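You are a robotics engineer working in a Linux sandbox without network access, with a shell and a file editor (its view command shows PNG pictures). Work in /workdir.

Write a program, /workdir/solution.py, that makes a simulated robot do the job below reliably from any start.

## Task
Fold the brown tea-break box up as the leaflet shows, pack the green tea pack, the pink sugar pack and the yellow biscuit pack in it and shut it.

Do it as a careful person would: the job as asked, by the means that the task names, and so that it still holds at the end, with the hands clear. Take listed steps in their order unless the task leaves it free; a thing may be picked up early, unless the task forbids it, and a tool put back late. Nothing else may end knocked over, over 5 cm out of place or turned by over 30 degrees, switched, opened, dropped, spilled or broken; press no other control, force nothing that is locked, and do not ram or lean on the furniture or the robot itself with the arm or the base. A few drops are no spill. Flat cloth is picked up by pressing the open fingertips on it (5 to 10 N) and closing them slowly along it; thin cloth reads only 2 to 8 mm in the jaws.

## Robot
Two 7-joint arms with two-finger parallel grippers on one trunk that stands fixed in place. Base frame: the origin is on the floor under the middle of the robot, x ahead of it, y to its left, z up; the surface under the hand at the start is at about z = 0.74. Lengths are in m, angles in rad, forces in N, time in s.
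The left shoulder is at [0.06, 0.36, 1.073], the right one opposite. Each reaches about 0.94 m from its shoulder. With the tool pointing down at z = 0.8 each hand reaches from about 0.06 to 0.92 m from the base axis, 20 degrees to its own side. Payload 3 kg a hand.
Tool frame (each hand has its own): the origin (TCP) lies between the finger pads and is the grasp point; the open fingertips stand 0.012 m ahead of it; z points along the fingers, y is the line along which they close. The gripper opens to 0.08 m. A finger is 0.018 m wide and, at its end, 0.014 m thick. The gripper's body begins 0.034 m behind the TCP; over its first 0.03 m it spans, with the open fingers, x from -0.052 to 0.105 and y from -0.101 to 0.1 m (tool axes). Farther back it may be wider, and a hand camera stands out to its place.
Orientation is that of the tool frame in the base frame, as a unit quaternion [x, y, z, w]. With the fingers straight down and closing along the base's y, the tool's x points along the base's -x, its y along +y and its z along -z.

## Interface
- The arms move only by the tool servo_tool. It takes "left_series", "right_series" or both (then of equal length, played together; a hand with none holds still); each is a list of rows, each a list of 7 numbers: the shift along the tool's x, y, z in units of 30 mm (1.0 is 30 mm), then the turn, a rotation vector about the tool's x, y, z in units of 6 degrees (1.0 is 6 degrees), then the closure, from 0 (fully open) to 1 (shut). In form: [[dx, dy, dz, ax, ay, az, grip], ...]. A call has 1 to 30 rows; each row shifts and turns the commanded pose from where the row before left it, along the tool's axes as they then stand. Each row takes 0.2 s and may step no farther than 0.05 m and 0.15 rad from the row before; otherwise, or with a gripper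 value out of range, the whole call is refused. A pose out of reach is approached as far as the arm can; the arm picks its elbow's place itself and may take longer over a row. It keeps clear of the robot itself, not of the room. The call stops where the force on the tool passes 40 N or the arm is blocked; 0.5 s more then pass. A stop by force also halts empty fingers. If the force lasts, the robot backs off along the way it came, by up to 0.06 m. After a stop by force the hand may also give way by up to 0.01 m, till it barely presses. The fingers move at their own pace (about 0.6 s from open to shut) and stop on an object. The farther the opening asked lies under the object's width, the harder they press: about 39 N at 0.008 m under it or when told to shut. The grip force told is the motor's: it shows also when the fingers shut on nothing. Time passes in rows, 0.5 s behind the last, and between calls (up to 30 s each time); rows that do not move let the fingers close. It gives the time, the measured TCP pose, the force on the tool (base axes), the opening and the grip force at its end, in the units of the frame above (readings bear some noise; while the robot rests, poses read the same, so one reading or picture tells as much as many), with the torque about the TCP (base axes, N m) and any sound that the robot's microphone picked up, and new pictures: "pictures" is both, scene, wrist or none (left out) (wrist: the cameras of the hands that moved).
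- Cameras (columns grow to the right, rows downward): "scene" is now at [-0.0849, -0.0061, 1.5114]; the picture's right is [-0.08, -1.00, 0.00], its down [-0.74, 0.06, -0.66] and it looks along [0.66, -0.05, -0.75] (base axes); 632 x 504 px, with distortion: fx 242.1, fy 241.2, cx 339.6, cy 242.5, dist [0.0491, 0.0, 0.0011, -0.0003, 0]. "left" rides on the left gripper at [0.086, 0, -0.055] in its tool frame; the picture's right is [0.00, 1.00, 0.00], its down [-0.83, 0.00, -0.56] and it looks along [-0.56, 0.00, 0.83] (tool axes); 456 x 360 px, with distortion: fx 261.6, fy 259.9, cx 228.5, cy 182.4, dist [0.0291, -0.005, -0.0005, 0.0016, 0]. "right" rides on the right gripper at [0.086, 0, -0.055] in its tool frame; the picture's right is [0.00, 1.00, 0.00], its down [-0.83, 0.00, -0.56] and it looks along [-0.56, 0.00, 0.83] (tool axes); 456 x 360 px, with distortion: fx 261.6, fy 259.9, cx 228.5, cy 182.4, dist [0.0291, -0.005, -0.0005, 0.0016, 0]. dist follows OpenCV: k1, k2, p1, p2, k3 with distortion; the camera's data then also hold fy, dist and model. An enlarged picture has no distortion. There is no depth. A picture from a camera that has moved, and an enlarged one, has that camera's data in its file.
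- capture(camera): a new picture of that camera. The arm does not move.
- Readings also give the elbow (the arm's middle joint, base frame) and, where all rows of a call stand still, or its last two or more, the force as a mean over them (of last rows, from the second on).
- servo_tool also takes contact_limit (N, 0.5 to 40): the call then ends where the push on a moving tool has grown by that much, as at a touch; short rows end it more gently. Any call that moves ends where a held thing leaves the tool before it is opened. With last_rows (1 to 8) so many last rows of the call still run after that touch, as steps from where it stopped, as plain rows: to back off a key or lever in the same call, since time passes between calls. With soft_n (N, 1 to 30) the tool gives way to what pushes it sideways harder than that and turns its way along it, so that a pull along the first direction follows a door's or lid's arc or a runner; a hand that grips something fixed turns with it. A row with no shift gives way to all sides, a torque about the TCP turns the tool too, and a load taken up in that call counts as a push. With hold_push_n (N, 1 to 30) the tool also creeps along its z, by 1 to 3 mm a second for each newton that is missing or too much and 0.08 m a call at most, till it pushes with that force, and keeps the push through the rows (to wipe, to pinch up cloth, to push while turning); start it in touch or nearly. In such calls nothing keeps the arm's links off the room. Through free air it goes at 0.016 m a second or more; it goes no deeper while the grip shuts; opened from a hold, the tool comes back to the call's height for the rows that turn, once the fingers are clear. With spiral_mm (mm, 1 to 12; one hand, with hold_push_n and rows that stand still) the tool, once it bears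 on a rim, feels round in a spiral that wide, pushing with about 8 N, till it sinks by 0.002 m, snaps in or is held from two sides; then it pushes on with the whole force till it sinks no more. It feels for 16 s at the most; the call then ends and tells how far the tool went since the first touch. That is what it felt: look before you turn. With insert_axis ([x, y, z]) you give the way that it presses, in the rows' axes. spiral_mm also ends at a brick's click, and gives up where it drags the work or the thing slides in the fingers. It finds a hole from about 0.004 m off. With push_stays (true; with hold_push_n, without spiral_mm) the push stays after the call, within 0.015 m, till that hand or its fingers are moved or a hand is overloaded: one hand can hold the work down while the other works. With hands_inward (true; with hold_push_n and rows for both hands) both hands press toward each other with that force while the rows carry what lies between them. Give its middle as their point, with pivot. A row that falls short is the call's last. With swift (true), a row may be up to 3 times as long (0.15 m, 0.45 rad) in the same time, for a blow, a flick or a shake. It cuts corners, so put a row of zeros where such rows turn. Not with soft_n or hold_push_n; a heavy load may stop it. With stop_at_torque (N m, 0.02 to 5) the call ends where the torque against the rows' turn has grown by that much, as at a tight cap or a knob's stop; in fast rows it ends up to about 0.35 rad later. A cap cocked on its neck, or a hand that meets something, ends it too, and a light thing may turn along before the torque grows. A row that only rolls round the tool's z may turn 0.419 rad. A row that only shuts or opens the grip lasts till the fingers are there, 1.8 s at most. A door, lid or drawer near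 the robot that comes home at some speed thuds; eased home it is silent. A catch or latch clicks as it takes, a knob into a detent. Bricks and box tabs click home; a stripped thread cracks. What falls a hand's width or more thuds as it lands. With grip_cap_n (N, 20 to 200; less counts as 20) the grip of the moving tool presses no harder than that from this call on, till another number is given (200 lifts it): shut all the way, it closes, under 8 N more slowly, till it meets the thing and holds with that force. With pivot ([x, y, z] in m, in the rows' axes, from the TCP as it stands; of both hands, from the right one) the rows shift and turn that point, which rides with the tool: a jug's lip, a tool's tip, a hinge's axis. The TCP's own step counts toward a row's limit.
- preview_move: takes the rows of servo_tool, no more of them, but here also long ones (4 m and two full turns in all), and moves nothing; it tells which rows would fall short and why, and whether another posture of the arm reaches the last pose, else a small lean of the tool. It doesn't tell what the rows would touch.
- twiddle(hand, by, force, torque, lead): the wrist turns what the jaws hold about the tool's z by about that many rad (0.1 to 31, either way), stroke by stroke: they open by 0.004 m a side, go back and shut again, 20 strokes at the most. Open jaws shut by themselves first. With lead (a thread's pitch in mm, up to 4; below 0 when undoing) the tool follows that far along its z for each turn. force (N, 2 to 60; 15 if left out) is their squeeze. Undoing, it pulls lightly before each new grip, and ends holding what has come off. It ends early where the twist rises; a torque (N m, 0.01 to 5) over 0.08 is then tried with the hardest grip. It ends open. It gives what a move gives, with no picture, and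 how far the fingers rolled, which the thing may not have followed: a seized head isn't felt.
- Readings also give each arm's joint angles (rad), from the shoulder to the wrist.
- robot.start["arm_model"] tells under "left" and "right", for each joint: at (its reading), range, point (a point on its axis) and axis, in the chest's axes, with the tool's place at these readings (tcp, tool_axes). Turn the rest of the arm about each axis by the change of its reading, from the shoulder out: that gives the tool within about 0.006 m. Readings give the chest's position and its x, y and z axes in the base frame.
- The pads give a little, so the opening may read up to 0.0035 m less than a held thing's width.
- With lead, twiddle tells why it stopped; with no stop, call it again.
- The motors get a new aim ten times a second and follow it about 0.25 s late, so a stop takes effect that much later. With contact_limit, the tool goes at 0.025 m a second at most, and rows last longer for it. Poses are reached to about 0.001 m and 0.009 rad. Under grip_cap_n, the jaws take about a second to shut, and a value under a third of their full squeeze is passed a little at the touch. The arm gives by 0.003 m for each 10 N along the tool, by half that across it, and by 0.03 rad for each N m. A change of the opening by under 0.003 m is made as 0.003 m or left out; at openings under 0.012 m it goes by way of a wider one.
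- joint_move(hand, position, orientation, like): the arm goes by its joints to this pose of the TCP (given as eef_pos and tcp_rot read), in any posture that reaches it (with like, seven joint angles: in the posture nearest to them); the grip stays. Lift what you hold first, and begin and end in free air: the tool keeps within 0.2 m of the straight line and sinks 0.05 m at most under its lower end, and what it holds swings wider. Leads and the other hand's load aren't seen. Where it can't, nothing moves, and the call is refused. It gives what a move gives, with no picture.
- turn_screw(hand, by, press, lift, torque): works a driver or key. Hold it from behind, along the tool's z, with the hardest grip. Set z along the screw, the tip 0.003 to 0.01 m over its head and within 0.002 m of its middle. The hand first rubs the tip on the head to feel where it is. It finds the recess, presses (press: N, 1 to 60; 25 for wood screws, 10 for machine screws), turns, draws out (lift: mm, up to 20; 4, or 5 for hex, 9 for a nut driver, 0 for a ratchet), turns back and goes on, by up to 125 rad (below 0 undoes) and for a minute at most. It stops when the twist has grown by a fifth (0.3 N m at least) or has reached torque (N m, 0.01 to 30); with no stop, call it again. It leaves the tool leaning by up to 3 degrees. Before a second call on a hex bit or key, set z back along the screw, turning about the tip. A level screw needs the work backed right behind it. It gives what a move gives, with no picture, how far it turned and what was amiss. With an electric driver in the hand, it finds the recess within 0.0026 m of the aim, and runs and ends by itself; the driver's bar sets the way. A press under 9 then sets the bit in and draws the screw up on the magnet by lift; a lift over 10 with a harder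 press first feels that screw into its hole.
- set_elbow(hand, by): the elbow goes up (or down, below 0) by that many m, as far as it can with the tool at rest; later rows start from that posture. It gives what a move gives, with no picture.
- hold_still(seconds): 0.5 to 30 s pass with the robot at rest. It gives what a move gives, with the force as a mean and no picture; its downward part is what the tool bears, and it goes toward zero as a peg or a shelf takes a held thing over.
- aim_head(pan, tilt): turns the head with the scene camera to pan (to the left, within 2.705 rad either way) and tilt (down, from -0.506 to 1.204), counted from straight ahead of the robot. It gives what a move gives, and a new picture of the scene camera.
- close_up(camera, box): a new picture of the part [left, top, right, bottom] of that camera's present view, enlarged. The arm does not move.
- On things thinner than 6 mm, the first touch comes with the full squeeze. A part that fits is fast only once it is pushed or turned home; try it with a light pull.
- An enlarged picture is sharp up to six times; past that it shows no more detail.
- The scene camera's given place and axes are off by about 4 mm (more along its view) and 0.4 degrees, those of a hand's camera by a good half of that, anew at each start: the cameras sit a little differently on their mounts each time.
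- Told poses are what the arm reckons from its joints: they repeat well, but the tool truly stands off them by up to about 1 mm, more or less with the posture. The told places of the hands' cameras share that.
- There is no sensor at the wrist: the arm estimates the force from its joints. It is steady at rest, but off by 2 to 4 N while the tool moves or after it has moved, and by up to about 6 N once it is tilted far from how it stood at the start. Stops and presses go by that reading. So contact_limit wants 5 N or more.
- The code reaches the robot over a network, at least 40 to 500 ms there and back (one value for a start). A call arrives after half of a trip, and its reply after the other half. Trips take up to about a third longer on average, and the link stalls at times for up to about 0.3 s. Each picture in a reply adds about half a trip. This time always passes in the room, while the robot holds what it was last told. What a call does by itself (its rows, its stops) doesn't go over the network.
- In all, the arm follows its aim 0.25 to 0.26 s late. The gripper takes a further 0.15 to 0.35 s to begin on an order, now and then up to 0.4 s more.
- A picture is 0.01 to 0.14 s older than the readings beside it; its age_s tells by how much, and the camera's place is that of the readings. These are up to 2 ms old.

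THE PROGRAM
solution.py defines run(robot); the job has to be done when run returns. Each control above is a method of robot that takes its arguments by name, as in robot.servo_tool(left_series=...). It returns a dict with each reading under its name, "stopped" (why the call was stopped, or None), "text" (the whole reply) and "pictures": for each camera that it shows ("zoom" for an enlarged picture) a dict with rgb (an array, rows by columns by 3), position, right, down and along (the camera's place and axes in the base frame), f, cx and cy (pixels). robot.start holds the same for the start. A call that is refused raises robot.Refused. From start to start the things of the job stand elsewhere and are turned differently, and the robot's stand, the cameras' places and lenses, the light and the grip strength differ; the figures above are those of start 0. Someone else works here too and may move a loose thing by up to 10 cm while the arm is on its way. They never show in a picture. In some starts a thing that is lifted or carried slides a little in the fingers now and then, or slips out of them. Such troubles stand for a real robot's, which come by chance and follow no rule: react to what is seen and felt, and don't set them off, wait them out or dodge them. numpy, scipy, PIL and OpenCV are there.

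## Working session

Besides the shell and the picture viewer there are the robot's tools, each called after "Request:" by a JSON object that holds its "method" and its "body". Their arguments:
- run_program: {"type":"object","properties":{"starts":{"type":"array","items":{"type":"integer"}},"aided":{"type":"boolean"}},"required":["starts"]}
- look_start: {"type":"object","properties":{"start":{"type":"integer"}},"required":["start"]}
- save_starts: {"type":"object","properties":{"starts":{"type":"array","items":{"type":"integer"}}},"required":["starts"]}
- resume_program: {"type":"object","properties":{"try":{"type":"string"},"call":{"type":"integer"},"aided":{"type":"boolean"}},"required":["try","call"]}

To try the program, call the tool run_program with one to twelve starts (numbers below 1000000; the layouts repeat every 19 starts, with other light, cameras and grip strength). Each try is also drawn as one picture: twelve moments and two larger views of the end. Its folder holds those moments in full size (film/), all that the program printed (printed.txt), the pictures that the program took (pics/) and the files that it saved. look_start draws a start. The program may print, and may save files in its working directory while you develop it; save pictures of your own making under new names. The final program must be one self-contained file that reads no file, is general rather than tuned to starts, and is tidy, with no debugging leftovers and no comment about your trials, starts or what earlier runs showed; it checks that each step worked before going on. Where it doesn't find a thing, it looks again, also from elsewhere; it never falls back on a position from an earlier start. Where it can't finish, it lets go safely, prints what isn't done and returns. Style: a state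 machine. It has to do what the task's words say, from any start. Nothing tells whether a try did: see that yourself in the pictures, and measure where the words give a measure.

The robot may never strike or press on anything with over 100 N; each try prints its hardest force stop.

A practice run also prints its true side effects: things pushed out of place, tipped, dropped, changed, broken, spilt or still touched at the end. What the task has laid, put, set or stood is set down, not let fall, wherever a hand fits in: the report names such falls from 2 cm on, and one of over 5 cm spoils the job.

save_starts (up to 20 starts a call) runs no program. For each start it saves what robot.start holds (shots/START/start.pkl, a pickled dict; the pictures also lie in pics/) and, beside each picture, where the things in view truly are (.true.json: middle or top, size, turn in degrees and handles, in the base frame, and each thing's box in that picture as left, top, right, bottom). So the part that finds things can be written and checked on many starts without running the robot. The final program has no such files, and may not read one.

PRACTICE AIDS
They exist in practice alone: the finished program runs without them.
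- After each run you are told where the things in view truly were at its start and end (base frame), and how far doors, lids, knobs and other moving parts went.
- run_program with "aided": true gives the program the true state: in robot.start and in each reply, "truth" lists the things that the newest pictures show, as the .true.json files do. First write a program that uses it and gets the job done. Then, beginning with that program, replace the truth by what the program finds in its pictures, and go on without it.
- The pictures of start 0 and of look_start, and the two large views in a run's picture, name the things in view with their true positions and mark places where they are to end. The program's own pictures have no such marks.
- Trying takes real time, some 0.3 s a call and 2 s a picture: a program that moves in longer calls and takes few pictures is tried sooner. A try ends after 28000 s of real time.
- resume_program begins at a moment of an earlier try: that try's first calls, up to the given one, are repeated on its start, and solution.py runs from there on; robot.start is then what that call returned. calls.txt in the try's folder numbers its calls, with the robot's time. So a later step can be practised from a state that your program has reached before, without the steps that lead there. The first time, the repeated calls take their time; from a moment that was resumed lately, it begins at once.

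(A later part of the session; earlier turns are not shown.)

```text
truly, parts that move: brown tea-break box left back ear turns from 90 (shut) to 0 (open) degrees: 0 at the start, -68.2 to 141.7 on the way, 89.5 at the end; brown tea-break box left wall top turns from 90 (shut) to 0 (open) degrees: 0 at the start, -0.6 to 98.2 on the way, 84.3 at the end; brown tea-break box left outer wall turns from 90 (shut) to 0 (open) degrees: -0 at the start, -1.5 to 90.4 on the way, 89.6 at the end; brown tea-break box right inner wall turns from 90 (shut) to 0 (open) degrees: 0 at the start, -0.1 to 105.1 on the way, 97.9 at the end; brown tea-break box left inner wall turns from 90 (shut) to 0 (open) degrees: 0 at the start, 0 to 109 on the way, 95 at the end; brown tea-break box left lid wing turns from 90 (shut) to 0 (open) degrees: 0 at the start, 0 to 140.7 on the way, 89.1 at the end; brown tea-break box right wall top turns from 90 (shut) to 0 (open) degrees: 0 at the start, -0.1 to 98 on the way, 81.4 at the end; brown tea-break box back wall turns from 90 (shut) to 0 (open) degrees: -0 at the start, -0 to 159.1 on the way, 90.8 at the end
The box is folded, packed and shut.

start 122: the program ran to its end; ended at 780 s after 435 calls; force stops 0; side effects: none; picture: runs/098_start122/film.png
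truly, at the start (base frame, m): brown tea-break box middle [0.397, -0.17, 0.741], turned -88.0 degrees; green tea pack middle [0.555, 0.179, 0.749], turned -20.0 degrees; brown tea-break box inside top [0.401, -0.17, 0.743], turned -88.0 degrees; pink sugar pack middle [0.61, -0.404, 0.748], turned -106.0 degrees; yellow biscuit pack middle [0.432, -0.49, 0.749], turned -113.0 degrees; brown tea-break box left back ear middle [0.481, -0.04, 0.741], turned to 0.0 degrees (shut 90.0, open 0.0); brown tea-break box left lid wing middle [0.572, -0.048, 0.741], turned to 0.0 degrees (shut 90.0, open 0.0); brown tea-break box left wall top middle [0.39, 0.0, 0.741], turned to 0.0 degrees (shut 90.0, open 0.0); brown tea-break box left outer wall middle [0.391, -0.035, 0.741], turned to -0.0 degrees (shut 90.0, open 0.0); brown tea-break box left inner wall middle [0.389, 0.034, 0.741], turned to 0.0 degrees (shut 90.0, open 0.0); brown tea-break box lid middle [0.576, -0.163, 0.741], turned to -0.0 degrees (shut 90.0, open 0.0); brown tea-break box back wall middle [0.487, -0.166, 0.741], turned to -0.0 degrees (shut 90.0, open 0.0); brown tea-break box right inner wall middle [0.404, -0.374, 0.741], turned to 0.0 degrees (shut 90.0, open 0.0); brown tea-break box tuck flap middle [0.661, -0.16, 0.741], turned to -0.0 degrees (shut 90.0, open 0.0); brown tea-break box right wall top middle [0.403, -0.34, 0.741], turned to 0.0 degrees (shut 90.0, open 0.0); brown tea-break box left front ear middle [0.302, -0.047, 0.741], turned to -0.0 degrees (shut 90.0, open 0.0)
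truly, at the end (base frame, m): brown tea-break box middle [0.523, 0.001, 0.741], turned -91.0 degrees; thumb nut middle [0.525, 0.42, 0.747], turned -90.0 degrees; cup sign middle [0.616, 0.415, 0.795], turned -90.0 degrees; thumb nut middle [0.525, 0.5, 0.747], turned -90.0 degrees; strainer middle [0.615, 0.515, 0.752], turned -90.0 degrees; drain funnel middle [0.715, 0.415, 0.778], turned -90.0 degrees; drain bottle middle [0.715, 0.515, 0.8], turned -90.0 degrees; brown tea-break box left wall top middle [0.525, 0.101, 0.805], turned to 82.5 degrees (shut 90.0, open 0.0); brown tea-break box right wall top middle [0.522, -0.099, 0.805], turned to 83.0 degrees (shut 90.0, open 0.0); brown tea-break box left outer wall middle [0.525, 0.105, 0.773], turned to 89.6 degrees (shut 90.0, open 0.0); brown tea-break box right outer wall middle [0.522, -0.102, 0.773], turned to 89.6 degrees (shut 90.0, open 0.0); brown tea-break box left inner wall middle [0.525, 0.098, 0.774], turned to 96.8 degrees (shut 90.0, open 0.0); brown tea-break box left lid wing middle [0.526, 0.094, 0.779], turned to 89.1 degrees (shut 90.0, open 0.0); brown tea-break box right inner wall middle [0.522, -0.095, 0.774], turned to 96.3 degrees (shut 90.0, open 0.0); brown tea-break box right lid wing middle [0.523, -0.091, 0.779], turned to 89.1 degrees (shut 90.0, open 0.0); top plate middle [0.545, 0.75, 0.761], turned -90.0 degrees
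truly, parts that move: brown tea-break box left back ear turns from 90 (shut) to 0 (open) degrees: 0 at the start, -70.2 to 147.6 on the way, 89.5 at the end; brown tea-break box left lid wing turns from 90 (shut) to 0 (open) degrees: 0 at the start, 0 to 143.3 on the way, 89.1 at the end; brown tea-break box left wall top turns from 90 (shut) to 0 (open) degrees: 0 at the start, -0.7 to 97.9 on the way, 82.5 at the end; brown tea-break box left outer wall turns from 90 (shut) to 0 (open) degrees: -0 at the start, -1.5 to 90.4 on the way, 89.6 at the end; brown tea-break box left inner wall turns from 90 (shut) to 0 (open) degrees: 0 at the start, -0.1 to 109.4 on the way, 96.8 at the end; brown tea-break box lid turns from 90 (shut) to 0 (open) degrees: -0 at the start, -27.2 to 91.5 on the way, 91.5 at the end; brown tea-break box back wall turns from 90 (shut) to 0 (open) degrees: -0 at the start, -0 to 159.7 on the way, 90.8 at the end; brown tea-break box right inner wall turns from 90 (shut) to 0 (open) degrees: 0 at the start, 0 to 109.6 on the way, 96.3 at the end
Trying to make room for folding: the green pack was moved.
The box is folded, packed and shut.

start 123: the program ran to its end; ended at 871 s after 430 calls; force stops 0; side effects: none; picture: runs/098_start123/film.png
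truly, at the start (base frame, m): brown tea-break box middle [0.465, 0.035, 0.741], turned -118.0 degrees; green tea pack middle [0.514, 0.337, 0.749], turned 45.0 degrees; brown tea-break box inside top [0.468, 0.033, 0.743], turned -118.0 degrees; pink sugar pack middle [0.681, -0.283, 0.748], turned 160.0 degrees; yellow biscuit pack middle [0.434, -0.363, 0.749], turned 32.0 degrees; brown tea-break box left inner wall middle [0.562, 0.215, 0.741], turned to 0.0 degrees (shut 90.0, open 0.0); brown tea-break box left wall top middle [0.546, 0.184, 0.741], turned to 0.0 degrees (shut 90.0, open 0.0); brown tea-break box left outer wall middle [0.529, 0.154, 0.741], turned to -0.0 degrees (shut 90.0, open 0.0); brown tea-break box left front ear middle [0.446, 0.188, 0.741], turned to -0.0 degrees (shut 90.0, open 0.0); brown tea-break box left back ear middle [0.603, 0.104, 0.741], turned to 0.0 degrees (shut 90.0, open 0.0); brown tea-break box right lid wing middle [0.569, -0.152, 0.741], turned to 0.0 degrees (shut 90.0, open 0.0); brown tea-break box left lid wing middle [0.678, 0.051, 0.741], turned to 0.0 degrees (shut 90.0, open 0.0); brown tea-break box right back ear middle [0.483, -0.118, 0.741], turned to 0.0 degrees (shut 90.0, open 0.0); brown tea-break box front wall middle [0.385, 0.078, 0.741], turned to 0.0 degrees (shut 90.0, open 0.0); brown tea-break box right inner wall middle [0.368, -0.145, 0.741], turned to 0.0 degrees (shut 90.0, open 0.0); cup sign middle [0.666, 0.515, 0.795], turned -90.0 degrees
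truly, at the end (base frame, m): brown tea-break box middle [0.527, 0.0, 0.741], turned -91.0 degrees; thumb nut middle [0.575, 0.52, 0.747], turned -90.0 degrees; cup sign middle [0.666, 0.515, 0.795], turned -90.0 degrees; thumb nut middle [0.575, 0.6, 0.747], turned -90.0 degrees; brown tea-break box right wall top middle [0.525, -0.1, 0.805], turned to 83.5 degrees (shut 90.0, open 0.0); brown tea-break box left wall top middle [0.528, 0.1, 0.805], turned to 83.2 degrees (shut 90.0, open 0.0); brown tea-break box right front ear middle [0.492, -0.099, 0.772], turned to 89.5 degrees (shut 90.0, open 0.0); brown tea-break box right outer wall middle [0.525, -0.103, 0.773], turned to 89.6 degrees (shut 90.0, open 0.0); brown tea-break box left outer wall middle [0.528, 0.104, 0.773], turned to 89.6 degrees (shut 90.0, open 0.0); brown tea-break box right inner wall middle [0.525, -0.096, 0.774], turned to 95.8 degrees (shut 90.0, open 0.0); brown tea-break box left inner wall middle [0.528, 0.097, 0.774], turned to 96.1 degrees (shut 90.0, open 0.0); brown tea-break box right lid wing middle [0.526, -0.092, 0.779], turned to 89.1 degrees (shut 90.0, open 0.0); brown tea-break box left lid wing middle [0.529, 0.092, 0.779], turned to 89.1 degrees (shut 90.0, open 0.0); strainer middle [0.665, 0.615, 0.752], turned -90.0 degrees; brown tea-break box lid middle [0.527, 0.0, 0.802], turned to 91.4 degrees (shut 90.0, open 0.0); brown tea-break box front wall middle [0.467, 0.001, 0.773], turned to 89.4 degrees (shut 90.0, open 0.0)
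truly, parts that move: brown tea-break box left inner wall turns from 90 (shut) to 0 (open) degrees: 0 at the start, -0.1 to 109.1 on the way, 96.1 at the end; brown tea-break box left wall top turns from 90 (shut) to 0 (open) degrees: 0 at the start, -0.6 to 96.4 on the way, 83.2 at the end; brown tea-break box left outer wall turns from 90 (shut) to 0 (open) degrees: -0 at the start, -1.5 to 90.4 on the way, 89.6 at the end; brown tea-break box left front ear turns from 90 (shut) to 0 (open) degrees: -0 at the start, -0 to 158.4 on the way, 89.5 at the end; brown tea-break box left back ear turns from 90 (shut) to 0 (open) degrees: 0 at the start, -67 to 139.9 on the way, 89.5 at the end; brown tea-break box right lid wing turns from 90 (shut) to 0 (open) degrees: 0 at the start, 0 to 142.6 on the way, 89.1 at the end; brown tea-break box left lid wing turns from 90 (shut) to 0 (open) degrees: 0 at the start, 0 to 142.6 on the way, 89.1 at the end; brown tea-break box right back ear turns from 90 (shut) to 0 (open) degrees: 0 at the start, -67 to 144.3 on the way, 89.5 at the end
The box is folded, packed and shut.

start 124: the program ran to its end; ended at 725 s after 410 calls; force stops 0; side effects: none; picture: runs/098_start124/film.png
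truly, at the start (base frame, m): brown tea-break box middle [0.559, -0.005, 0.741], turned -91.0 degrees; green tea pack middle [0.782, 0.238, 0.749], turned -105.0 degrees; brown tea-break box inside top [0.563, -0.005, 0.743], turned -91.0 degrees; pink sugar pack middle [0.757, -0.319, 0.748], turned -133.0 degrees; yellow biscuit pack middle [0.626, -0.339, 0.749], turned -69.0 degrees; brown tea-break box right inner wall middle [0.554, -0.209, 0.741], turned to 0.0 degrees (shut 90.0, open 0.0); brown tea-break box right wall top middle [0.554, -0.175, 0.741], turned to 0.0 degrees (shut 90.0, open 0.0); brown tea-break box left wall top middle [0.563, 0.165, 0.741], turned to 0.0 degrees (shut 90.0, open 0.0); brown tea-break box left inner wall middle [0.564, 0.199, 0.741], turned to 0.0 degrees (shut 90.0, open 0.0); brown tea-break box left outer wall middle [0.562, 0.13, 0.741], turned to -0.0 degrees (shut 90.0, open 0.0); brown tea-break box left back ear middle [0.651, 0.119, 0.741], turned to 0.0 degrees (shut 90.0, open 0.0); brown tea-break box right outer wall middle [0.555, -0.14, 0.741], turned to -0.0 degrees (shut 90.0, open 0.0); brown tea-break box right front ear middle [0.466, -0.129, 0.741], turned to -0.0 degrees (shut 90.0, open 0.0); brown tea-break box left front ear middle [0.473, 0.124, 0.741], turned to -0.0 degrees (shut 90.0, open 0.0); brown tea-break box right back ear middle [0.645, -0.133, 0.741], turned to 0.0 degrees (shut 90.0, open 0.0); brown tea-break box left lid wing middle [0.742, 0.106, 0.741], turned to 0.0 degrees (shut 90.0, open 0.0)
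truly, at the end (base frame, m): brown tea-break box middle [0.523, 0.0, 0.741], turned -91.0 degrees; thumb nut middle [0.675, 0.52, 0.747], turned -90.0 degrees; brown tea-break box left wall top middle [0.525, 0.101, 0.805], turned to 81.1 degrees (shut 90.0, open 0.0); brown tea-break box right wall top middle [0.522, -0.1, 0.805], turned to 81.5 degrees (shut 90.0, open 0.0); brown tea-break box left front ear middle [0.492, 0.101, 0.772], turned to 89.5 degrees (shut 90.0, open 0.0); brown tea-break box left outer wall middle [0.525, 0.104, 0.773], turned to 89.6 degrees (shut 90.0, open 0.0); brown tea-break box right outer wall middle [0.522, -0.103, 0.773], turned to 89.6 degrees (shut 90.0, open 0.0); brown tea-break box left inner wall middle [0.525, 0.097, 0.775], turned to 98.1 degrees (shut 90.0, open 0.0); brown tea-break box right inner wall middle [0.522, -0.096, 0.775], turned to 97.8 degrees (shut 90.0, open 0.0); brown tea-break box left lid wing middle [0.525, 0.093, 0.779], turned to 89.1 degrees (shut 90.0, open 0.0); brown tea-break box right lid wing middle [0.523, -0.092, 0.779], turned to 89.1 degrees (shut 90.0, open 0.0); thumb nut middle [0.675, 0.6, 0.747], turned -90.0 degrees; brown tea-break box lid middle [0.524, 0.0, 0.802], turned to 91.2 degrees (shut 90.0, open 0.0); brown tea-break box front wall middle [0.464, 0.001, 0.773], turned to 89.3 degrees (shut 90.0, open 0.0); brown tea-break box tuck flap middle [0.467, 0.001, 0.772], turned to 88.4 degrees (shut 90.0, open 0.0)
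truly, parts that move: brown tea-break box right inner wall turns from 90 (shut) to 0 (open) degrees: 0 at the start, 0 to 103.3 on the way, 97.8 at the end; brown tea-break box right wall top turns from 90 (shut) to 0 (open) degrees: 0 at the start, 0 to 98.5 on the way, 81.5 at the end; brown tea-break box left wall top turns from 90 (shut) to 0 (open) degrees: 0 at the start, -0.6 to 97.9 on the way, 81.1 at the end; brown tea-break box left inner wall turns from 90 (shut) to 0 (open) degrees: 0 at the start, 0 to 109.7 on the way, 98.1 at the end; brown tea-break box left outer wall turns from 90 (shut) to 0 (open) degrees: -0 at the start, -1.8 to 90.4 on the way, 89.6 at the end; brown tea-break box left back ear turns from 90 (shut) to 0 (open) degrees: 0 at the start, -71.9 to 147.1 on the way, 89.6 at the end; brown tea-break box right outer wall turns from 90 (shut) to 0 (open) degrees: -0 at the start, -1.3 to 90.1 on the way, 89.6 at the end; brown tea-break box right front ear turns from 90 (shut) to 0 (open) degrees: -0 at the start, -0 to 150.7 on the way, 89.5 at the end
The box is folded, packed and shut.

start 125: the program ran to its end; ended at 746 s after 428 calls; force stops 0; side effects: none; picture: runs/098_start125/film.png
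truly, at the start (base frame, m): brown tea-break box middle [0.51, -0.074, 0.741], turned -72.0 degrees; green tea pack middle [0.558, 0.268, 0.749], turned -17.0 degrees; brown tea-break box inside top [0.514, -0.072, 0.743], turned -72.0 degrees; pink sugar pack middle [0.596, -0.395, 0.748], turned -33.0 degrees; yellow biscuit pack middle [0.424, -0.356, 0.749], turned -88.0 degrees; brown tea-break box left lid wing middle [0.646, 0.091, 0.741], turned to 0.0 degrees (shut 90.0, open 0.0); brown tea-break box left back ear middle [0.556, 0.074, 0.741], turned to 0.0 degrees (shut 90.0, open 0.0); brown tea-break box lid middle [0.681, -0.019, 0.741], turned to -0.0 degrees (shut 90.0, open 0.0); brown tea-break box tuck flap middle [0.762, 0.007, 0.741], turned to -0.0 degrees (shut 90.0, open 0.0); box leaflet middle [0.911, 0.061, 0.873], turned -88.0 degrees; brown tea-break box back wall middle [0.596, -0.046, 0.741], turned to -0.0 degrees (shut 90.0, open 0.0); brown tea-break box left wall top middle [0.458, 0.088, 0.741], turned to 0.0 degrees (shut 90.0, open 0.0); brown tea-break box left outer wall middle [0.469, 0.055, 0.741], turned to -0.0 degrees (shut 90.0, open 0.0); brown tea-break box left inner wall middle [0.448, 0.121, 0.741], turned to 0.0 degrees (shut 90.0, open 0.0); brown tea-break box right front ear middle [0.464, -0.221, 0.741], turned to -0.0 degrees (shut 90.0, open 0.0); brown tea-break box right inner wall middle [0.572, -0.268, 0.741], turned to 0.0 degrees (shut 90.0, open 0.0)
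truly, at the end (base frame, m): brown tea-break box middle [0.522, 0.003, 0.741], turned -91.0 degrees; thumb nut middle [0.575, 0.52, 0.747], turned -90.0 degrees; cup sign middle [0.666, 0.515, 0.795], turned -90.0 degrees; thumb nut middle [0.575, 0.6, 0.747], turned -90.0 degrees; brown tea-break box left wall top middle [0.523, 0.103, 0.805], turned to 81.7 degrees (shut 90.0, open 0.0); brown tea-break box right wall top middle [0.521, -0.097, 0.805], turned to 80.7 degrees (shut 90.0, open 0.0); brown tea-break box left front ear middle [0.49, 0.103, 0.772], turned to 89.5 degrees (shut 90.0, open 0.0); brown tea-break box left outer wall middle [0.523, 0.106, 0.773], turned to 89.6 degrees (shut 90.0, open 0.0); brown tea-break box right front ear middle [0.488, -0.097, 0.772], turned to 89.5 degrees (shut 90.0, open 0.0); brown tea-break box right outer wall middle [0.521, -0.101, 0.773], turned to 89.6 degrees (shut 90.0, open 0.0); brown tea-break box left inner wall middle [0.523, 0.099, 0.774], turned to 97.6 degrees (shut 90.0, open 0.0); brown tea-break box left lid wing middle [0.524, 0.095, 0.779], turned to 89.1 degrees (shut 90.0, open 0.0); brown tea-break box right inner wall middle [0.521, -0.094, 0.775], turned to 98.6 degrees (shut 90.0, open 0.0); brown tea-break box right lid wing middle [0.522, -0.09, 0.779], turned to 89.1 degrees (shut 90.0, open 0.0); strainer middle [0.665, 0.615, 0.752], turned -90.0 degrees; brown tea-break box lid middle [0.523, 0.003, 0.802], turned to 91.1 degrees (shut 90.0, open 0.0)
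truly, parts that move: brown tea-break box left lid wing turns from 90 (shut) to 0 (open) degrees: 0 at the start, 0 to 141.9 on the way, 89.1 at the end; brown tea-break box left back ear turns from 90 (shut) to 0 (open) degrees: 0 at the start, -66.9 to 145.1 on the way, 89.5 at the end; brown tea-break box lid turns from 90 (shut) to 0 (open) degrees: -0 at the start, -26.7 to 91.1 on the way, 91.1 at the end; brown tea-break box tuck flap turns from 90 (shut) to 0 (open) degrees: -0 at the start, -0.9 to 117.3 on the way, 88.5 at the end; brown tea-break box back wall turns from 90 (shut) to 0 (open) degrees: -0 at the start, -0 to 158.7 on the way, 91.2 at the end; brown tea-break box left wall top turns from 90 (shut) to 0 (open) degrees: 0 at the start, -0.6 to 98 on the way, 81.7 at the end; brown tea-break box left outer wall turns from 90 (shut) to 0 (open) degrees: -0 at the start, -1.4 to 90.4 on the way, 89.6 at the end; brown tea-break box left inner wall turns from 90 (shut) to 0 (open) degrees: 0 at the start, -0.2 to 109.5 on the way, 97.6 at the end
Trying to lay the three packs in the box: the yellow pack was moved.
The box is folded, packed and shut.
```

```bash
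cd /workdir && diff solution.py versions/v1.py && echo same && ls && cat mm.py && ls -d */ | tail -30
```

```text
same
__pycache__
build.py
cams.pkl
cfg.py
dev.py
devtail.py
earsim.py
ed.py
ikfit.py
kin.py
last.sh
lay.py
lib.py
mm.py
model.py
mont.py
over.py
parts
pics
reach.py
runs
shots
solution.py
start0
steps.py
sum.sh
t.py
t2.py
t3.py
tops.py
versions
viz.py
x
#!/usr/bin/env python3
"""mm.py rundir cols width name-prefixes... -> /tmp/m.png"""
import sys, glob, os
from PIL import Image, ImageDraw
d=sorted(glob.glob(f'/workdir/runs/{sys.argv[1]}*'))[0]
cols,w=int(sys.argv[2]),int(sys.argv[3])
fs=[]
for a in sys.argv[4:]:
    fs+=sorted(glob.glob(f'{d}/{a}*.png')) if '/' in a else sorted(glob.glob(f'{d}/pics/{a}*.png'))
h=int(w*0.795); rows=(len(fs)+cols-1)//cols
W=Image.new('RGB',(cols*w,rows*h))
for i,f in enumerate(fs):
    im=Image.open(f).convert('RGB').resize((w,h),Image.LANCZOS)
    ImageDraw.Draw(im).text((3,3),os.path.basename(f)[:-4],fill=(255,255,0))
    W.paste(im,((i%cols)*w,(i//cols)*h))
W.save('/tmp/m.png'); print(len(fs),W.size)
__pycache__/
parts/
pics/
runs/
shots/
start0/
versions/
x/
```

```bash
cd /workdir && ls runs | tail -15; ls runs/098_start114* ; ls runs/098_start114*/pics | wc -l; ls runs/098_start114*/pics | tail -40; ls runs/098_start114*/film; cat runs/098_start114*/printed.txt
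```

```text
095_start42
096_start42
097_start42
098_start114
098_start115
098_start116
098_start117
098_start118
098_start119
098_start120
098_start121
098_start122
098_start123
098_start124
098_start125
calls.txt
film
film.png
pics
printed.txt
solution.py
196
388_left.json
388_left.png
389_right.json
389_right.png
405_zoom.json
405_zoom.png
406_left.json
406_left.png
407_right.json
407_right.png
413_zoom.json
413_zoom.png
415_zoom.json
415_zoom.png
416_left.json
416_left.png
426_zoom.json
426_zoom.png
427_left.json
427_left.png
428_right.json
428_right.png
435_zoom.json
435_zoom.png
436_left.json
436_left.png
437_right.json
437_right.png
444_zoom.json
444_zoom.png
446_zoom.json
446_zoom.png
447_left.json
447_left.png
471_zoom.json
471_zoom.png
472_left.json
472_left.png
473_right.json
473_right.png
00_0s.png
01_26s.png
02_62s.png
03_89s.png
04_130s.png
05_162s.png
06_238s.png
07_295s.png
08_414s.png
09_514s.png
10_674s.png
11_743s.png
The box is folded, packed and shut.
```

```bash
cd /workdir && cat parts/e_job.py
```

```text
# ------------------------------------------------------------------------------------ the job

class State(Enum):
    SURVEY = "find the blank and the packs"
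    CLEAR_TABLE = "make room for folding"
    FRONT_WALL = "fold the front wall up"
    PLACE_BLANK = "turn the blank square"
    BACK_WALL = "fold the back wall up"
    EARS = "fold the four ears in"
    SIDE_WALLS = "roll the side walls over the ears till they click"
    PACK = "lay the three packs in the box"
    WINGS = "fold the lid's wings and tuck flap"
    SHUT = "shut the lid"
    DONE = "done"


class Moved(Trouble):
    """A thing is no longer where it was seen."""


class Slipped(Trouble):
    """A thing slid in the fingers or out of them."""


MOUNT_SPREAD = {"scene": (4, 4, 6, 0.4, 0.4, 0.4), "left": (2.4,) * 3 + (0.24,) * 3,
                "right": (2.4,) * 3 + (0.24,) * 3}
# How each pack goes in, side by side: X on the way down and at the release, the hand's tilt toward X,
# and the fingertips' height at the pick and at the release.  The second one pushes the first home.
Slot = namedtuple("Slot", "down_x final_x tilt pick_z final_z")
SLOTS = {"pink": Slot(-42, -49, 12, 6, 17), "yellow": Slot(8, -14, 0, 9, 23), "green": Slot(45.5, 45.5, -7, 9, 28.5)}
CARRY_Z = 38
# A carried pack: the hand, how the pack sat in it at first, and the way back to where it lay.
Load = namedtuple("Load", "side name seat way_back")
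# The angles of a side flap's outer wall, top and inner wall, from flat to locked.
ROLL_STAGES = [(0, 0, 0), (15, 0, 0), (30, 0, 0), (45, 10, 10), (50, 30, 35), (50, 50, 65), (65, 55, 70), (90, 81, 98)]
WING_IN = 80.5  # the least angle at which a wing slides in past its wall


def any_of(crease, angles):
    """The choices for a crease that may stand at any of the angles."""
    return [{crease: angle} for angle in angles]


def flap_at(side, angles):
    return {part(side, name): angle for name, angle in zip(("outer", "top", "inner"), angles)}


def lying(back=18):
    """The choices for a blank of which nothing but the front and the back wall may be up."""
    return any_of("base", range(0, 19, 3)), any_of("back", range(0, back + 1, 3)), any_of("front", range(0, 90, 8))


class Job:
    """What is known about the things, and one method for each state, which gives the next state."""

    def __init__(self, robot):
        self.arms = Arms(robot)
        self.eyes = Eyes(self.arms)
        self.shape, self.surround, self.far_limit, self.packs = None, None, None, {}
        self.grip, self.held_at, self.pins, self.load = None, None, set(), None
        self.locked, self.half_done = set(), []

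    @property
    def box(self):
        return place_of(self.shape)

    @property
    def table(self):
        return self.shape["z"] if self.shape else TABLE_HEIGHT

    def work_place(self, y=0.0, room=215):
        """A place square to the robot that leaves this much room behind the base's middle."""
        return Place(min(530, self.far_limit - room), y, -90, self.table)

    def flat_place(self):
        return self.work_place(room=312)

    # ---- looking

    def box_views(self, hands=(), margin=35):
        points = np.concatenate(panel_outlines(self.shape))
        shifts = margin * vec((1, 1, 0), (1, -1, 0), (-1, 1, 0), (-1, -1, 0))
        scene = self.eyes.close_up((points[:, None] + shifts).reshape(-1, 3))
        return [scene] + [self.eyes.from_hand(side) for side in hands]

    def fit(self, views, shape, unsure):
        free = {crease for crease in FLAT if shape[crease]} - ({"front", "back"} if self.locked else set())
        free -= {part(side, name) for side in self.locked for name in ("outer", "top", "inner", *EAR_STROKES)}
        for choices in unsure:
            shape = search_folds(views, shape, choices)
            free |= set(choices[0])
        return fit_box(views, shape, dict(x=8, y=8, yaw=3, **{crease: 1 + 4 * (crease in free) for crease in FLAT}))

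    def look(self, hands=(), unsure=()):
        """Measure the box anew.  unsure: lists of choices for creases that may stand anyhow."""
        for lost in (False, True):
            views = self.box_views(hands, margin=130 if lost else 35)
            shape = search_box(views[0], self.shape, 120, 40) if lost else self.shape
            fit = self.fit(views, shape, [*self.half_done, *unsure])
            found, sought = sum(fit.support.values())
            if found > 0.6 * sought and max(fit.doubt["x"], fit.doubt["y"], 2 * fit.doubt["yaw"]) < 2:
                self.shape = fit.shape
                return views
        raise Trouble("the box is not seen clearly")

    def confirm_box(self, hands):
        """With the hands poised over the box, make sure that it has not been moved meanwhile."""
        before = self.box
        self.look(hands)
        if np.linalg.norm(self.box.origin - before.origin) > 5 or abs(wrap(self.box.yaw - before.yaw)) > 2:
            raise Moved("the box was moved")
        return self.box

    def locate(self, name):
        """Find a pack on the table: where it was, anywhere, and at last with the hands' cameras."""
        def views():
            if name in self.packs:
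                yield self.eyes.around(self.packs[name].origin, 180)
            self.park()
            yield self.eyes.whole_table()
            for x, roll in ((420, 0), (600, 0), (600, 120)):
                self.arms.move({side: [Pose(vec(x, -side * 300, self.table + 290),
                                            turn(EZ, side * roll) @ DOWN, OPEN)] for side in HAND})
                yield from map(self.eyes.from_hand, HAND)

        for view in views():
            if place := find_pack(view, name, self.table):
                self.packs[name] = place
                return place
        raise Trouble(f"the {name} pack is not found")

    # ---- holding and letting go

    def park(self, *sides):
        """Take the hands up and out of the way, outward first so that they pass clear of the box."""
        sides = [side for side in sides or HAND if not self.arms.in_posture(side, PARKED_JOINTS[side])]
        paths, middle = {}, self.shape["y"] if self.shape else 0
        for side in sides:
            aim = self.arms.aim[side]
            x, y, z = aim.pos
            outside = vec(max(x, 420), -side * max(-side * y, 220 - side * middle), max(z, self.table + 140))
            paths[side] = [upright(side, aim)._replace(pos=outside)]
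        with suppress(Stopped):
            self.arms.move(paths)
        for side in sides:
            home = partial(self.arms.take_posture, side, parked(side, self.table), PARKED_JOINTS[side])
            try:
                home()
            except Stopped:  # reaching forward draws the elbow in
                self.arms.go(side, Pose(vec(600, -side * 260, self.table + 270), DOWN, OPEN))
                home()

    def pin(self, side, pose_at, top, force):
        """Press with the fingertips on something whose top is at a height."""
        self.pins.add(side)
        self.arms.go(side, pose_at(top + 13))
        self.arms.go(side, pose_at(top + 3.5), speed=40)
        before = self.arms.force(side)[2]
        self.arms.go(side, pose_at(top).pushing(force), speed=12)
        share = (before - self.arms.force(side)[2]) / force[2]
        if share < 0.25:
            raise Trouble("the fingertips do not bear on the card")
        if share < 0.85:
            self.arms.go(side, pose_at(top).pushing(force * (1.95 - share)), speed=12)

    def unpin(self, side, height=70):
        aim = self.arms.aim[side].lasting(1)
        self.arms.go(side, aim.raised(12), speed=25)
        self.arms.go(side, aim.raised(height))
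        self.pins.discard(side)

    def catch_edge(self, side, edge):
        """Get a pad under the front edge of the pinned blank; gives the pad's angle, bite, lean and depth."""
        arms, base = self.arms, self.shape["base"] + self.shape["back"]
        ahead, height = sum(length * vec(cos(angle), sin(angle)) for length, angle in (
            (BASE_DEPTH, base), (FRONT_REACH - BASE_DEPTH, base + self.shape["front"])))
        if height > 10:
            angle, bite = heading(ahead, height), FRONT_REACH + 0.5 - np.hypot(ahead, height)
            lean = np.clip(height / 1.5, 8, 20)
            depth = min(height - 1.5 - 14 * sin(lean), 20)
            arms.go(side, edge(angle + 3, bite - 15, lean), edge(angle, bite - 11, lean, depth), speed=80)
            arms.go(side, edge(angle, bite, lean, depth), speed=30)
            return angle, bite, lean, depth

        def flat(angle, bite):
            return edge(angle, bite, *EDGE_WALK[0][1:])

        def push():
            """The pad's push along the card, less what the table's friction may add to it."""
            force = arms.force(side) - idle
            return force @ self.box.way(0, -cos(angle), sin(angle)) - 0.6 * max(force[2], 0) * (not angle)

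        for _ in range(3):
            arms.go(side, flat(0, -6).raised(14))
            arms.go(side, flat(0, -6).raised(4), speed=40)
            idle, angle = arms.force(side), 0
            with suppress(Stopped):
                arms.go(side, flat(0, -6).raised(-0.3), speed=6)
            for bite in np.arange(1.5, 8, 0.9):
                arms.go(side, flat(0, bite), speed=12)
                if push() > 7:
                    break
            arms.go(side, flat(-0.7, bite), speed=12)
            for angle, lean, depth, corner, rock in EDGE_WALK:
                arms.go(side, edge(angle, bite, lean, depth, corner, rock), speed=20, spin=20)
                bite += np.clip((8 - push()) / 4, -0.7, 1.5)
            if push() > 3:
                return angle, bite - 1, lean, depth
            arms.go(side, edge(angle, -10, lean), speed=60)
        raise Trouble("the front edge slips off the pad")

    def holding(self, angle=None, gap=0):
        return on_front_wall(self.held_at, self.grip, angle or self.shape["front"], gap)

    def take_front(self, grip):
        """Grip the front wall; closing, the jaws draw it upright and the crease slides under them."""
        def hand(gap):
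            return on_front_wall(self.box, grip, self.shape["front"] + base, gap, base, hand=90)

        side, base = grip.side, self.shape["base"]
        over = hand(50).backed(50)
        way = [aside(self.box, side, -115), over.moved(self.box.way(0, -56))] if self.locked else [over.raised(60)]
        self.arms.arrive({side: way + [over]})
        box = self.confirm_box([side])
        self.arms.go(side, hand(50), speed=80)
        self.grip, self.held_at = grip, box
        self.arms.go(side, hand(0).lasting(6))
        x, y, z = box.world((0, box.local(hand(0).pos)[1] + 59, 0))
        self.held_at = Place(x, y, box.yaw, z)
        self.shape.update(x=x, y=y, front=90, base=0, back=base + self.shape["back"])
        self.arms.go(side, self.holding().raised(3), speed=60)
        self.seat()

    def drag(self, places):
        """Slide the box over the table by its front wall, and set it down."""
        side = self.grip.side
        self.arms.go(side, *(on_front_wall(place, self.grip, 90).raised(1) for place in places),
                     speed=90, spin=22)
        self.held_at = place = places[-1]
        self.shape.update(x=place.origin[0], y=place.origin[1], yaw=wrap(place.yaw), front=90)
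        self.seat()

    def seat(self):
        """Lower the gripped wall till the base bears on the table; that tells where it is gripped."""
        side = self.grip.side
        touched = self.arms.gap(side) > 1.2 and self.arms.feel(side, self.holding().raised(-16), 6, speed=14)
        if not touched or self.arms.gap(side) > 7:
            raise Trouble("the front wall is not between the fingers")
        self.grip = self.grip._replace(reach=self.held_at.local(self.arms.pose(side).pos)[2] - CARD / 2)

    def release_front(self):
        side, box = self.grip.side, self.held_at
        self.arms.go(side, self.holding(), speed=30, loose=True)
        free = self.holding(gap=40).lasting(4)
        over = free.backed(50).lasting(1)
        way = [over.moved(box.way(0, -56)), aside(box, side, -115)] if self.locked else [over.raised(60)]
        self.grip = None
        self.arms.go(side, free, over, *way, loose=True)
        if not self.locked:
            self.shape["front"] = min(self.shape["front"], 72)

    def hold_box(self, side, y, x=68, lean=10):
        """With one hand, bring the box to the work place and hold it down there by its front wall."""
        if self.grip and self.grip.side == side:
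            return
        if self.grip:
            self.release_front()
        self.park()
        self.look(unsure=[] if self.locked else [any_of("front", range(45, 95, 5))])
        grip, goal = Grip(side, side * x, side, lean), self.work_place(y)
        self.take_front(grip)
        self.drag(drag_places(self.held_at, goal))
        self.shape["front"] = 90 if self.locked else 80
        self.arms.go(side, self.holding(), self.holding().pushing(-22 * EZ), speed=15)

    def roll_flap(self, side):
        """Tilt the box for a fingertip to get under a flap's end; swing the flap up and over the ears."""
        arms, box, wall = self.arms, self.box, 90 if self.locked else 80

        def finger(x, z):
            return inner_finger(box, side, (side * x, -30, z), 42, 14)

        def on_ear(y, z):
            return inner_finger(box, side, (side * 108, y, z), 0, 0, lean=25)

        if not self.locked:
            arms.go(side, on_ear(10, 90))
            arms.go(side, on_ear(20, 62), on_ear(18, 50), on_ear(20, 62), speed=35)
            arms.go(side, on_ear(10, 90), abreast(box, side))
        arms.arrive({side: [finger(244, 70), finger(244, 22)]})
        arms.move({side: [finger(244, 4)], -side: [self.holding(wall + 3).raised(22)]}, speed=50)
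        idle, x = arms.force(side), 238.5
        while x > 233.5:
            x -= 1.3
            arms.go(side, finger(x, 4), speed=20)
            if (arms.force(side) - idle) @ box.way(side, 0) > 3.8:
                break
        arms.move({side: [finger(x - 1, 4), finger(x - 2.5, 4)],
                   -side: [self.holding(wall + 2).raised(11), self.holding(wall).raised(4),
                           self.holding(wall).pushing(-15 * EZ).lasting(4)]}, speed=30)
        arms.go(side, finger(x - 6, 14), finger(x - 13, 30), finger(205, 56), finger(180, 82), finger(150, 98),
                finger(125, 104), speed=55)
        self.shape["front"] = 90
        arms.move({side: [finger(116, 105), finger(110, 106)],
                   -side: [self.holding((wall + 90) / 2), self.holding().pushing(-15 * EZ)]}, speed=50)
        arms.go(side, *(finger(102 + 38 * cos(a), 68 + 38 * sin(a)) for a in (90, 105, 120, 135)), speed=60)
        arms.go(side, *(over_wall(box, side, *point) for point in ((100, 90, 42), (86, 84, 42), (87, 76, 50))),
                speed=35)

    def right_flap(self, side, outer):
        """Push a flap that is rolled but has sprung back upright, with the jaws astride it."""
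< truncated lines 314-511 >
...8, 4, 2.5, 2.5))
            if abs(fit.shape["z"] - TABLE_HEIGHT) > 7:
                break
        found, sought = sum(fit.support.values())
        if found < 0.88 * sought:
            raise Moved("the views of the blank do not agree")
        self.shape = fit.shape
        self.packs = {name: find_pack(table, name, self.table) or self.locate(name) for name in PACKS}
        things = panel_outlines(self.shape) + [pack_corners(*pack) for pack in self.packs.items()]
        self.surround = surroundings(table, self.table, things)
        behind = self.surround.taken[:, abs(Room.YS) < 140].any(axis=1) & (Room.XS > middle[0] + 100)
        self.far_limit = Room.XS[behind].min(initial=Room.XS[-1])
        return State.CLEAR_TABLE

    def clear_table(self):
        """Move aside the packs that lie where the blank or the fingers will pass."""
        places = drag_places(self.box, self.flat_place(), self.far_limit - 15, self.shape)
        places += [self.work_place(y, room) for y in (-50, 50) for room in (215, 312)]
        outlines = []
        for index, place in enumerate(places):
            upright = {"back": 90} if index >= len(places) - 4 else {}
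            outlines += panel_outlines(dict(self.shape, x=place.origin[0], y=place.origin[1], yaw=place.yaw, **upright))
        outlines.append(self.work_place().world([(x, y, 0) for x in (-270, 270) for y in (-60, 0)]))
        passage = Room(outlines)
        for name, place in self.packs.items():
            if passage.clearance(pack_points(name, place)) > 8:
                continue
            others = Room([pack_corners(*pack) for pack in self.packs.items() if pack[0] != name])
            if spot := parking_spot(name, place, passage, others, self.surround):
                side = self.pick(name, 6)
                self.carry(pack_grip(side, spot, CARRY_Z, gentle_gap(name)), speed=150)
                self.set_down()
                self.packs[name] = spot
                self.arms.go(side, self.arms.aim[side].raised(100))
                self.park(side)
        return State.FRONT_WALL

    def front_wall(self):
        """Raise the base by the front edge, grip the front wall and bring it down upright."""
        self.look(unsure=lying())
        if self.shape["front"] > 45:
            return State.PLACE_BLANK
        arms, box = self.arms, self.box
        ways = (way for way in lifting_options(box)[:8] if arms.can_follow(lifting_stages(box, *way)))
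        grip, pin = next(ways, (None, None))
        if not grip:
            raise Trouble("the arms cannot both reach the blank")
        side = grip.side
        arms.arrive({hand: [pose] for hand, pose in lifting_stages(box, grip, pin)[0].items()})
        box = self.confirm_box(HAND)
        edge = partial(at_front_edge, box, grip)
        self.pin(-side, lambda z: on_back_wall(box, pin, z), CARD, box.way(0, -pin.lean / 8, -28))
        angle, bite, lean, depth = self.catch_edge(side, edge)
        arms.go(side, *(edge(a, bite, b, depth) for a, b in np.linspace((angle, lean), (30, 22), 5)), speed=50)
        arms.go(side, edge(34, bite, 22, (depth + 25) / 2), edge(39, bite, 22, 25), speed=30)
        arms.go(side, *(edge(39, bite, 22, 25, gap=gap) for gap in range(72, -1, -8)),
                edge(39, bite + 3, 22, 25, gap=0).lasting(3))
        if arms.gap(side) < 1.2:
            raise Trouble("the front wall is not between the fingers")
        self.grip, self.held_at = grip._replace(reach=50), box
        arms.wait(4)
        self.unpin(-side)
        self.park(-side)
        arms.go(side, *(on_front_wall(box, self.grip, angle, base=base)
                        for base, angle in ((30, 72), (23, 80), (15, 88), (4, 90))), speed=80)
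        self.shape.update(front=90, base=0, back=12)
        self.seat()
        arms.go(side, *map(self.holding, (100, 110, 120)), speed=80, spin=23)
        arms.wait(7)
        arms.go(side, *map(self.holding, (105, 90, 75)), speed=100)
        self.shape["front"] = 75
        self.release_front()
        self.park()
        self.shape.update(front=66, base=12, back=0)
        self.look(unsure=lying())
        if self.shape["front"] < 45:
            raise Trouble("the front wall does not stay up")
        return State.PLACE_BLANK

    def place_blank(self):
        """Slide the blank square in front of the robot, with new grips where one will not do."""
        self.look(unsure=lying())
        box, goal = self.box, self.flat_place()
        if abs(wrap(box.yaw - goal.yaw)) < 5 and np.linalg.norm(box.origin - goal.origin) < 30:
            return State.BACK_WALL
        places = drag_places(box, goal, self.far_limit - 15, self.shape)
        for grip, count in dragging_options(places):
            stages = [on_front_wall(box, grip, 90).raised(75)]
            stages += [on_front_wall(place, grip, 90) for place in [box] + places[:count][::-3][::-1]]
            if self.arms.can_follow([{grip.side: pose} for pose in stages]):
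                self.take_front(grip)
                self.drag(places[1:count])
                self.release_front()
                self.park()
                return State.PLACE_BLANK
        raise Trouble("no hand can turn the blank")

    def back_wall(self):
        """Hold a flap down, swing the lid up and press the back wall far over the base.

        The swing is slow, so that the crease yields before its spring can turn the blank.
        """
        self.look(unsure=lying(back=108))
        arms, box, start = self.arms, self.box, self.shape["base"] + self.shape["back"]
        if start > 85:
            return State.EARS
        start = start if start < 30 else min(start - 6, 65)
        arms.arrive({-1: [on_flap(box, -1, 70)], 1: [behind_lid(box, 1, start, -14).raised(110)]})
        box = self.confirm_box(HAND)
        self.pin(-1, lambda z: on_flap(box, -1, z), CARD, -30 * EZ)

        def lid(angle, bite=3):
            return behind_lid(box, 1, angle, bite, under=12 * (angle < 65))

        arms.go(1, lid(start, -14), speed=120)
        arms.go(1, lid(start), speed=30)
        arms.go(1, *map(lid, np.linspace(start, max(start, 40), 4)), speed=60)
        arms.go(1, *(lid(angle) for angle in range(50, 141, 10) if angle > start), speed=15)
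        arms.go(1, on_back(box, 1, 140, 145, 118), on_back(box, 1, 140, 140), on_back(box, 1, 138, 55), speed=40)
        for angle in (146, 152, 158, 163, 167, 171, 175):
            arms.go(1, on_back(box, 1, angle, 55), speed=25)
            if arms.force(1)[2] > 24:
                break
        arms.wait(12)
        arms.go(1, on_back(box, 1, 138, 55), on_back(box, 1, 135, 140), on_back(box, 1, 135, 145, 118), speed=60)
        arms.go(1, *map(lid, range(130, 69, -10)), speed=120)
        arms.go(1, lid(70).moved(box.way(45, 25)), upright(1, lid(70)).moved(box.way(130, 25)))
        self.unpin(-1, 110)
        self.park()
        self.shape.update({"left back ear": -35, "right back ear": -35, "right wing": 5}, base=0, back=97, lid=2)
        self.look(unsure=[any_of("back", range(10, 110, 4)), any_of("front", range(45, 80, 5))])
        if self.shape["back"] < 85:
            raise Trouble("the back wall does not stay up")
        return State.EARS

    def ears(self):
        """One hand holds the box; a finger of the other sweeps the ears of its side inward."""
        sides = [side for side in (1, -1) if min(self.shape[part(side, ear)] for ear in EAR_STROKES) < 70]
        if not sides:
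            return State.SIDE_WALLS
        arms, side = self.arms, sides[0]
        self.hold_box(-side, 50 * side)
        self.look([-side])
        box = self.box
        if self.shape[part(side, "back ear")] < -8:
            arms.go(side, behind_ear(box, side, 108, 110, 215), behind_ear(box, side, 108, 45, 140))
            arms.go(side, behind_ear(box, side, 106), behind_ear(box, side, 42), speed=80)
            arms.wait(4)
            arms.go(side, behind_ear(box, side, 65), behind_ear(box, side, 65, 45, 175), speed=100)
            arms.go(side, aside(box, side))
            self.shape[part(side, "back ear")] = 10
        arms.go(side, abreast(box, side))
        for ear, wall in (("front ear", self.shape["front"]), ("back ear", 90)):
            if self.shape[part(side, ear)] < 70:
                stroke = ear_stroke(box, side, ear, wall)
                arms.arrive({side: stroke[:1]})
                arms.go(side, *stroke[1:], speed=80, spin=29)
                arms.wait(5)
                arms.go(side, *stroke[-2:-6:-1], stroke[-5].moved(box.way(side * 50, -10, 50)), speed=150)
                self.shape[part(side, ear)] = 89
        self.shape["back"] = 87
        arms.go(side, abreast(box, side))
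        self.look(HAND, unsure=[any_of(part(side, ear), range(-40, 101, 10)) for ear in EAR_STROKES])
        if min(self.shape[part(side, ear)] for ear in EAR_STROKES) < 70:
            raise Trouble(f"an ear at the {HAND[side]} does not stay in")
        return State.EARS

    def side_walls(self):
        """Roll a side flap over the ears and lock it; with both done, bring the box to the middle."""
        sides = [side for side in (-1, 1) if side not in self.locked]
        if not sides:
            if self.grip:
                self.park(-self.grip.side)
                self.drag(drag_places(self.held_at, self.work_place()))
                self.release_front()
            return State.PACK
        arms, side = self.arms, sides[0]
        if self.half_done:
            self.look()
        outer, top, inner = (self.shape[crease] for crease in flap_at(side, ROLL_STAGES[0]))
        if outer < 80 or inner < 85:
            self.hold_box(-side, 50 * side)
            arms.go(side, abreast(self.box, side))
            self.look(HAND)
            self.half_done = [[flap_at(side, angles) for angles in ROLL_STAGES]]
            arms.sounds.clear()
            if top + inner < 60:
                self.roll_flap(side)
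            else:
                self.right_flap(side, outer)
            self.lock_wall(side)
        self.half_done = []
        self.locked.add(side)
        self.shape.update(flap_at(side, ROLL_STAGES[-1]), **{part(side, ear): 90 for ear in EAR_STROKES}, back=89)
        return State.SIDE_WALLS

    def pack(self):
        """Lay the packs side by side on the base, clear of the walls where the lid's flaps go."""
        self.park()
        view = self.look()[0]
        names = [name for name in SLOTS if not pack_in_box(view, name, self.box)]
        if not names:
            return State.WINGS
        arms, name = self.arms, names[0]
        slot, (length, width, _) = SLOTS[name], PACKS[name]
        side = self.pick(name, slot.pick_z)
        box = self.box

        def carrying(x, y, z, tilt=slot.tilt, gap=gentle_gap(name)):
            return box.pose((x, y - 8, z), leaning(EX, tilt), -EY, gap)

        lane, aim = carrying(side * 268, -15, CARRY_Z, 0), arms.aim[side]
        outside = vec(aim.pos[0], -side * max(-side * aim.pos[1], -side * lane.pos[1]), aim.pos[2])
        self.carry(aim._replace(pos=outside), aim._replace(pos=lane.pos), lane, speed=180)
        self.look([side])
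        box = self.box
        self.carry(carrying(side * 240, -15, 100, 0), carrying(slot.down_x, 0, 100))
        forward, down, pitch = self.slip()
        if abs(forward) > 12 or abs(down) > 6 or abs(pitch) > 8:
            raise Slipped(f"the {name} pack slid in the fingers")
        y, z = min(8, 56.5 - length / 2) + forward, slot.final_z + max(down, 0)
        arms.go(side, carrying(slot.down_x, forward, 85))
        if not arms.feel(side, carrying(slot.down_x, forward, z), 8):
            arms.feel(side, carrying(slot.final_x, y, z), 8)
        elif arms.pose(side).pos[2] > self.table + 65:
            raise Slipped(f"the {name} pack came down on the rim")
        free = arms.aim[side].opened(width + 5, 5)
        self.load = None
        arms.go(side, free, free.backed(70).lasting(1), carrying(0, -10, 100, 0, OPEN),
                carrying(side * 300, -40, 150, 0, OPEN), loose=True)
        return State.PACK

    def wings(self):
        """Fold each wing till it stands square enough to slide in past its wall."""
        sides = [side for side in (-1, 1) if self.shape[part(side, "wing")] < WING_IN - 1.5]
        if not sides:
            return State.SHUT
        side = sides[0]
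        self.hold_box(-side, 0, *((68, 10) if self.shape[part(-side, "wing")] < 45 else (30, 3)))
        self.arms.go(side, aside(self.box, side))
        self.look(HAND)
        for gap in (18.5, 15.5, 12.5):
            self.pinch_wing(side, gap)
            if self.shape["tuck"] < 12:
                self.crease_tuck(side)
            self.arms.go(side, aside(self.box, side))
            self.look(HAND, unsure=[any_of(part(side, "wing"), range(0, 101, 10))])
            if self.shape[part(side, "wing")] > WING_IN:
                return State.WINGS
        raise Trouble(f"the {HAND[side]} wing does not stay folded")

    def shut(self):
        """Bend the tuck flap under, carry the lid down so that the flap goes in, and press it shut."""
        if self.grip:
            self.release_front()
        self.park()
        if self.half_done:
            if self.inspect_lid():
                return State.DONE
            if self.shape["lid"] > 20:
                raise Trouble("the lid stands half shut")
            self.half_done = []
            return State.WINGS
        self.look()
        self.arms.arrive({-1: [on_rim(self.box, -1, 125, 150, -110), on_rim(self.box, -1, 95, y=-75)]})
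        box = self.confirm_box([-1])
        self.pin(-1, lambda z: on_rim(box, -1, z), 63.5, -20 * EZ)
        self.half_done = [[dict(lid=lid, tuck=tuck) for lid in range(0, 92, 7) for tuck in (25, 60, 90)]]
        if self.shape["tuck"] < 55:
            self.bend_tuck()
        self.lower_lid()
        self.park()
        if not self.inspect_lid():
            raise Trouble("the lid does not stay shut")
        return State.DONE

    def step(self, state):
        return getattr(self, state.name.lower())()


def let_go(job, robot):
    """Free the hands; a move that is stopped on the way is taken up again."""
    for _ in range(3):
        with suppress(Trouble, robot.Refused):
            return job.let_go()


def run(robot):
    job, state, visits, setbacks = Job(robot), State.SURVEY, Counter(), Counter()
    while state is not State.DONE and visits[state] < 20 and setbacks[state] <= 4:
        visits[state] += 1
        try:
            state = job.step(state)
        except (Trouble, robot.Refused, ValueError) as trouble:
            print(f"Trying to {state.value}: {trouble}.")
            setbacks[state] += 0.5 if isinstance(trouble, (Moved, Slipped)) else 1
            let_go(job, robot)
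    if state is State.DONE:
        print("The box is folded, packed and shut.")
    else:
        let_go(job, robot)
        states = list(State)
        print("Not done:", "; ".join(left.value for left in states[states.index(state):-1]))
```

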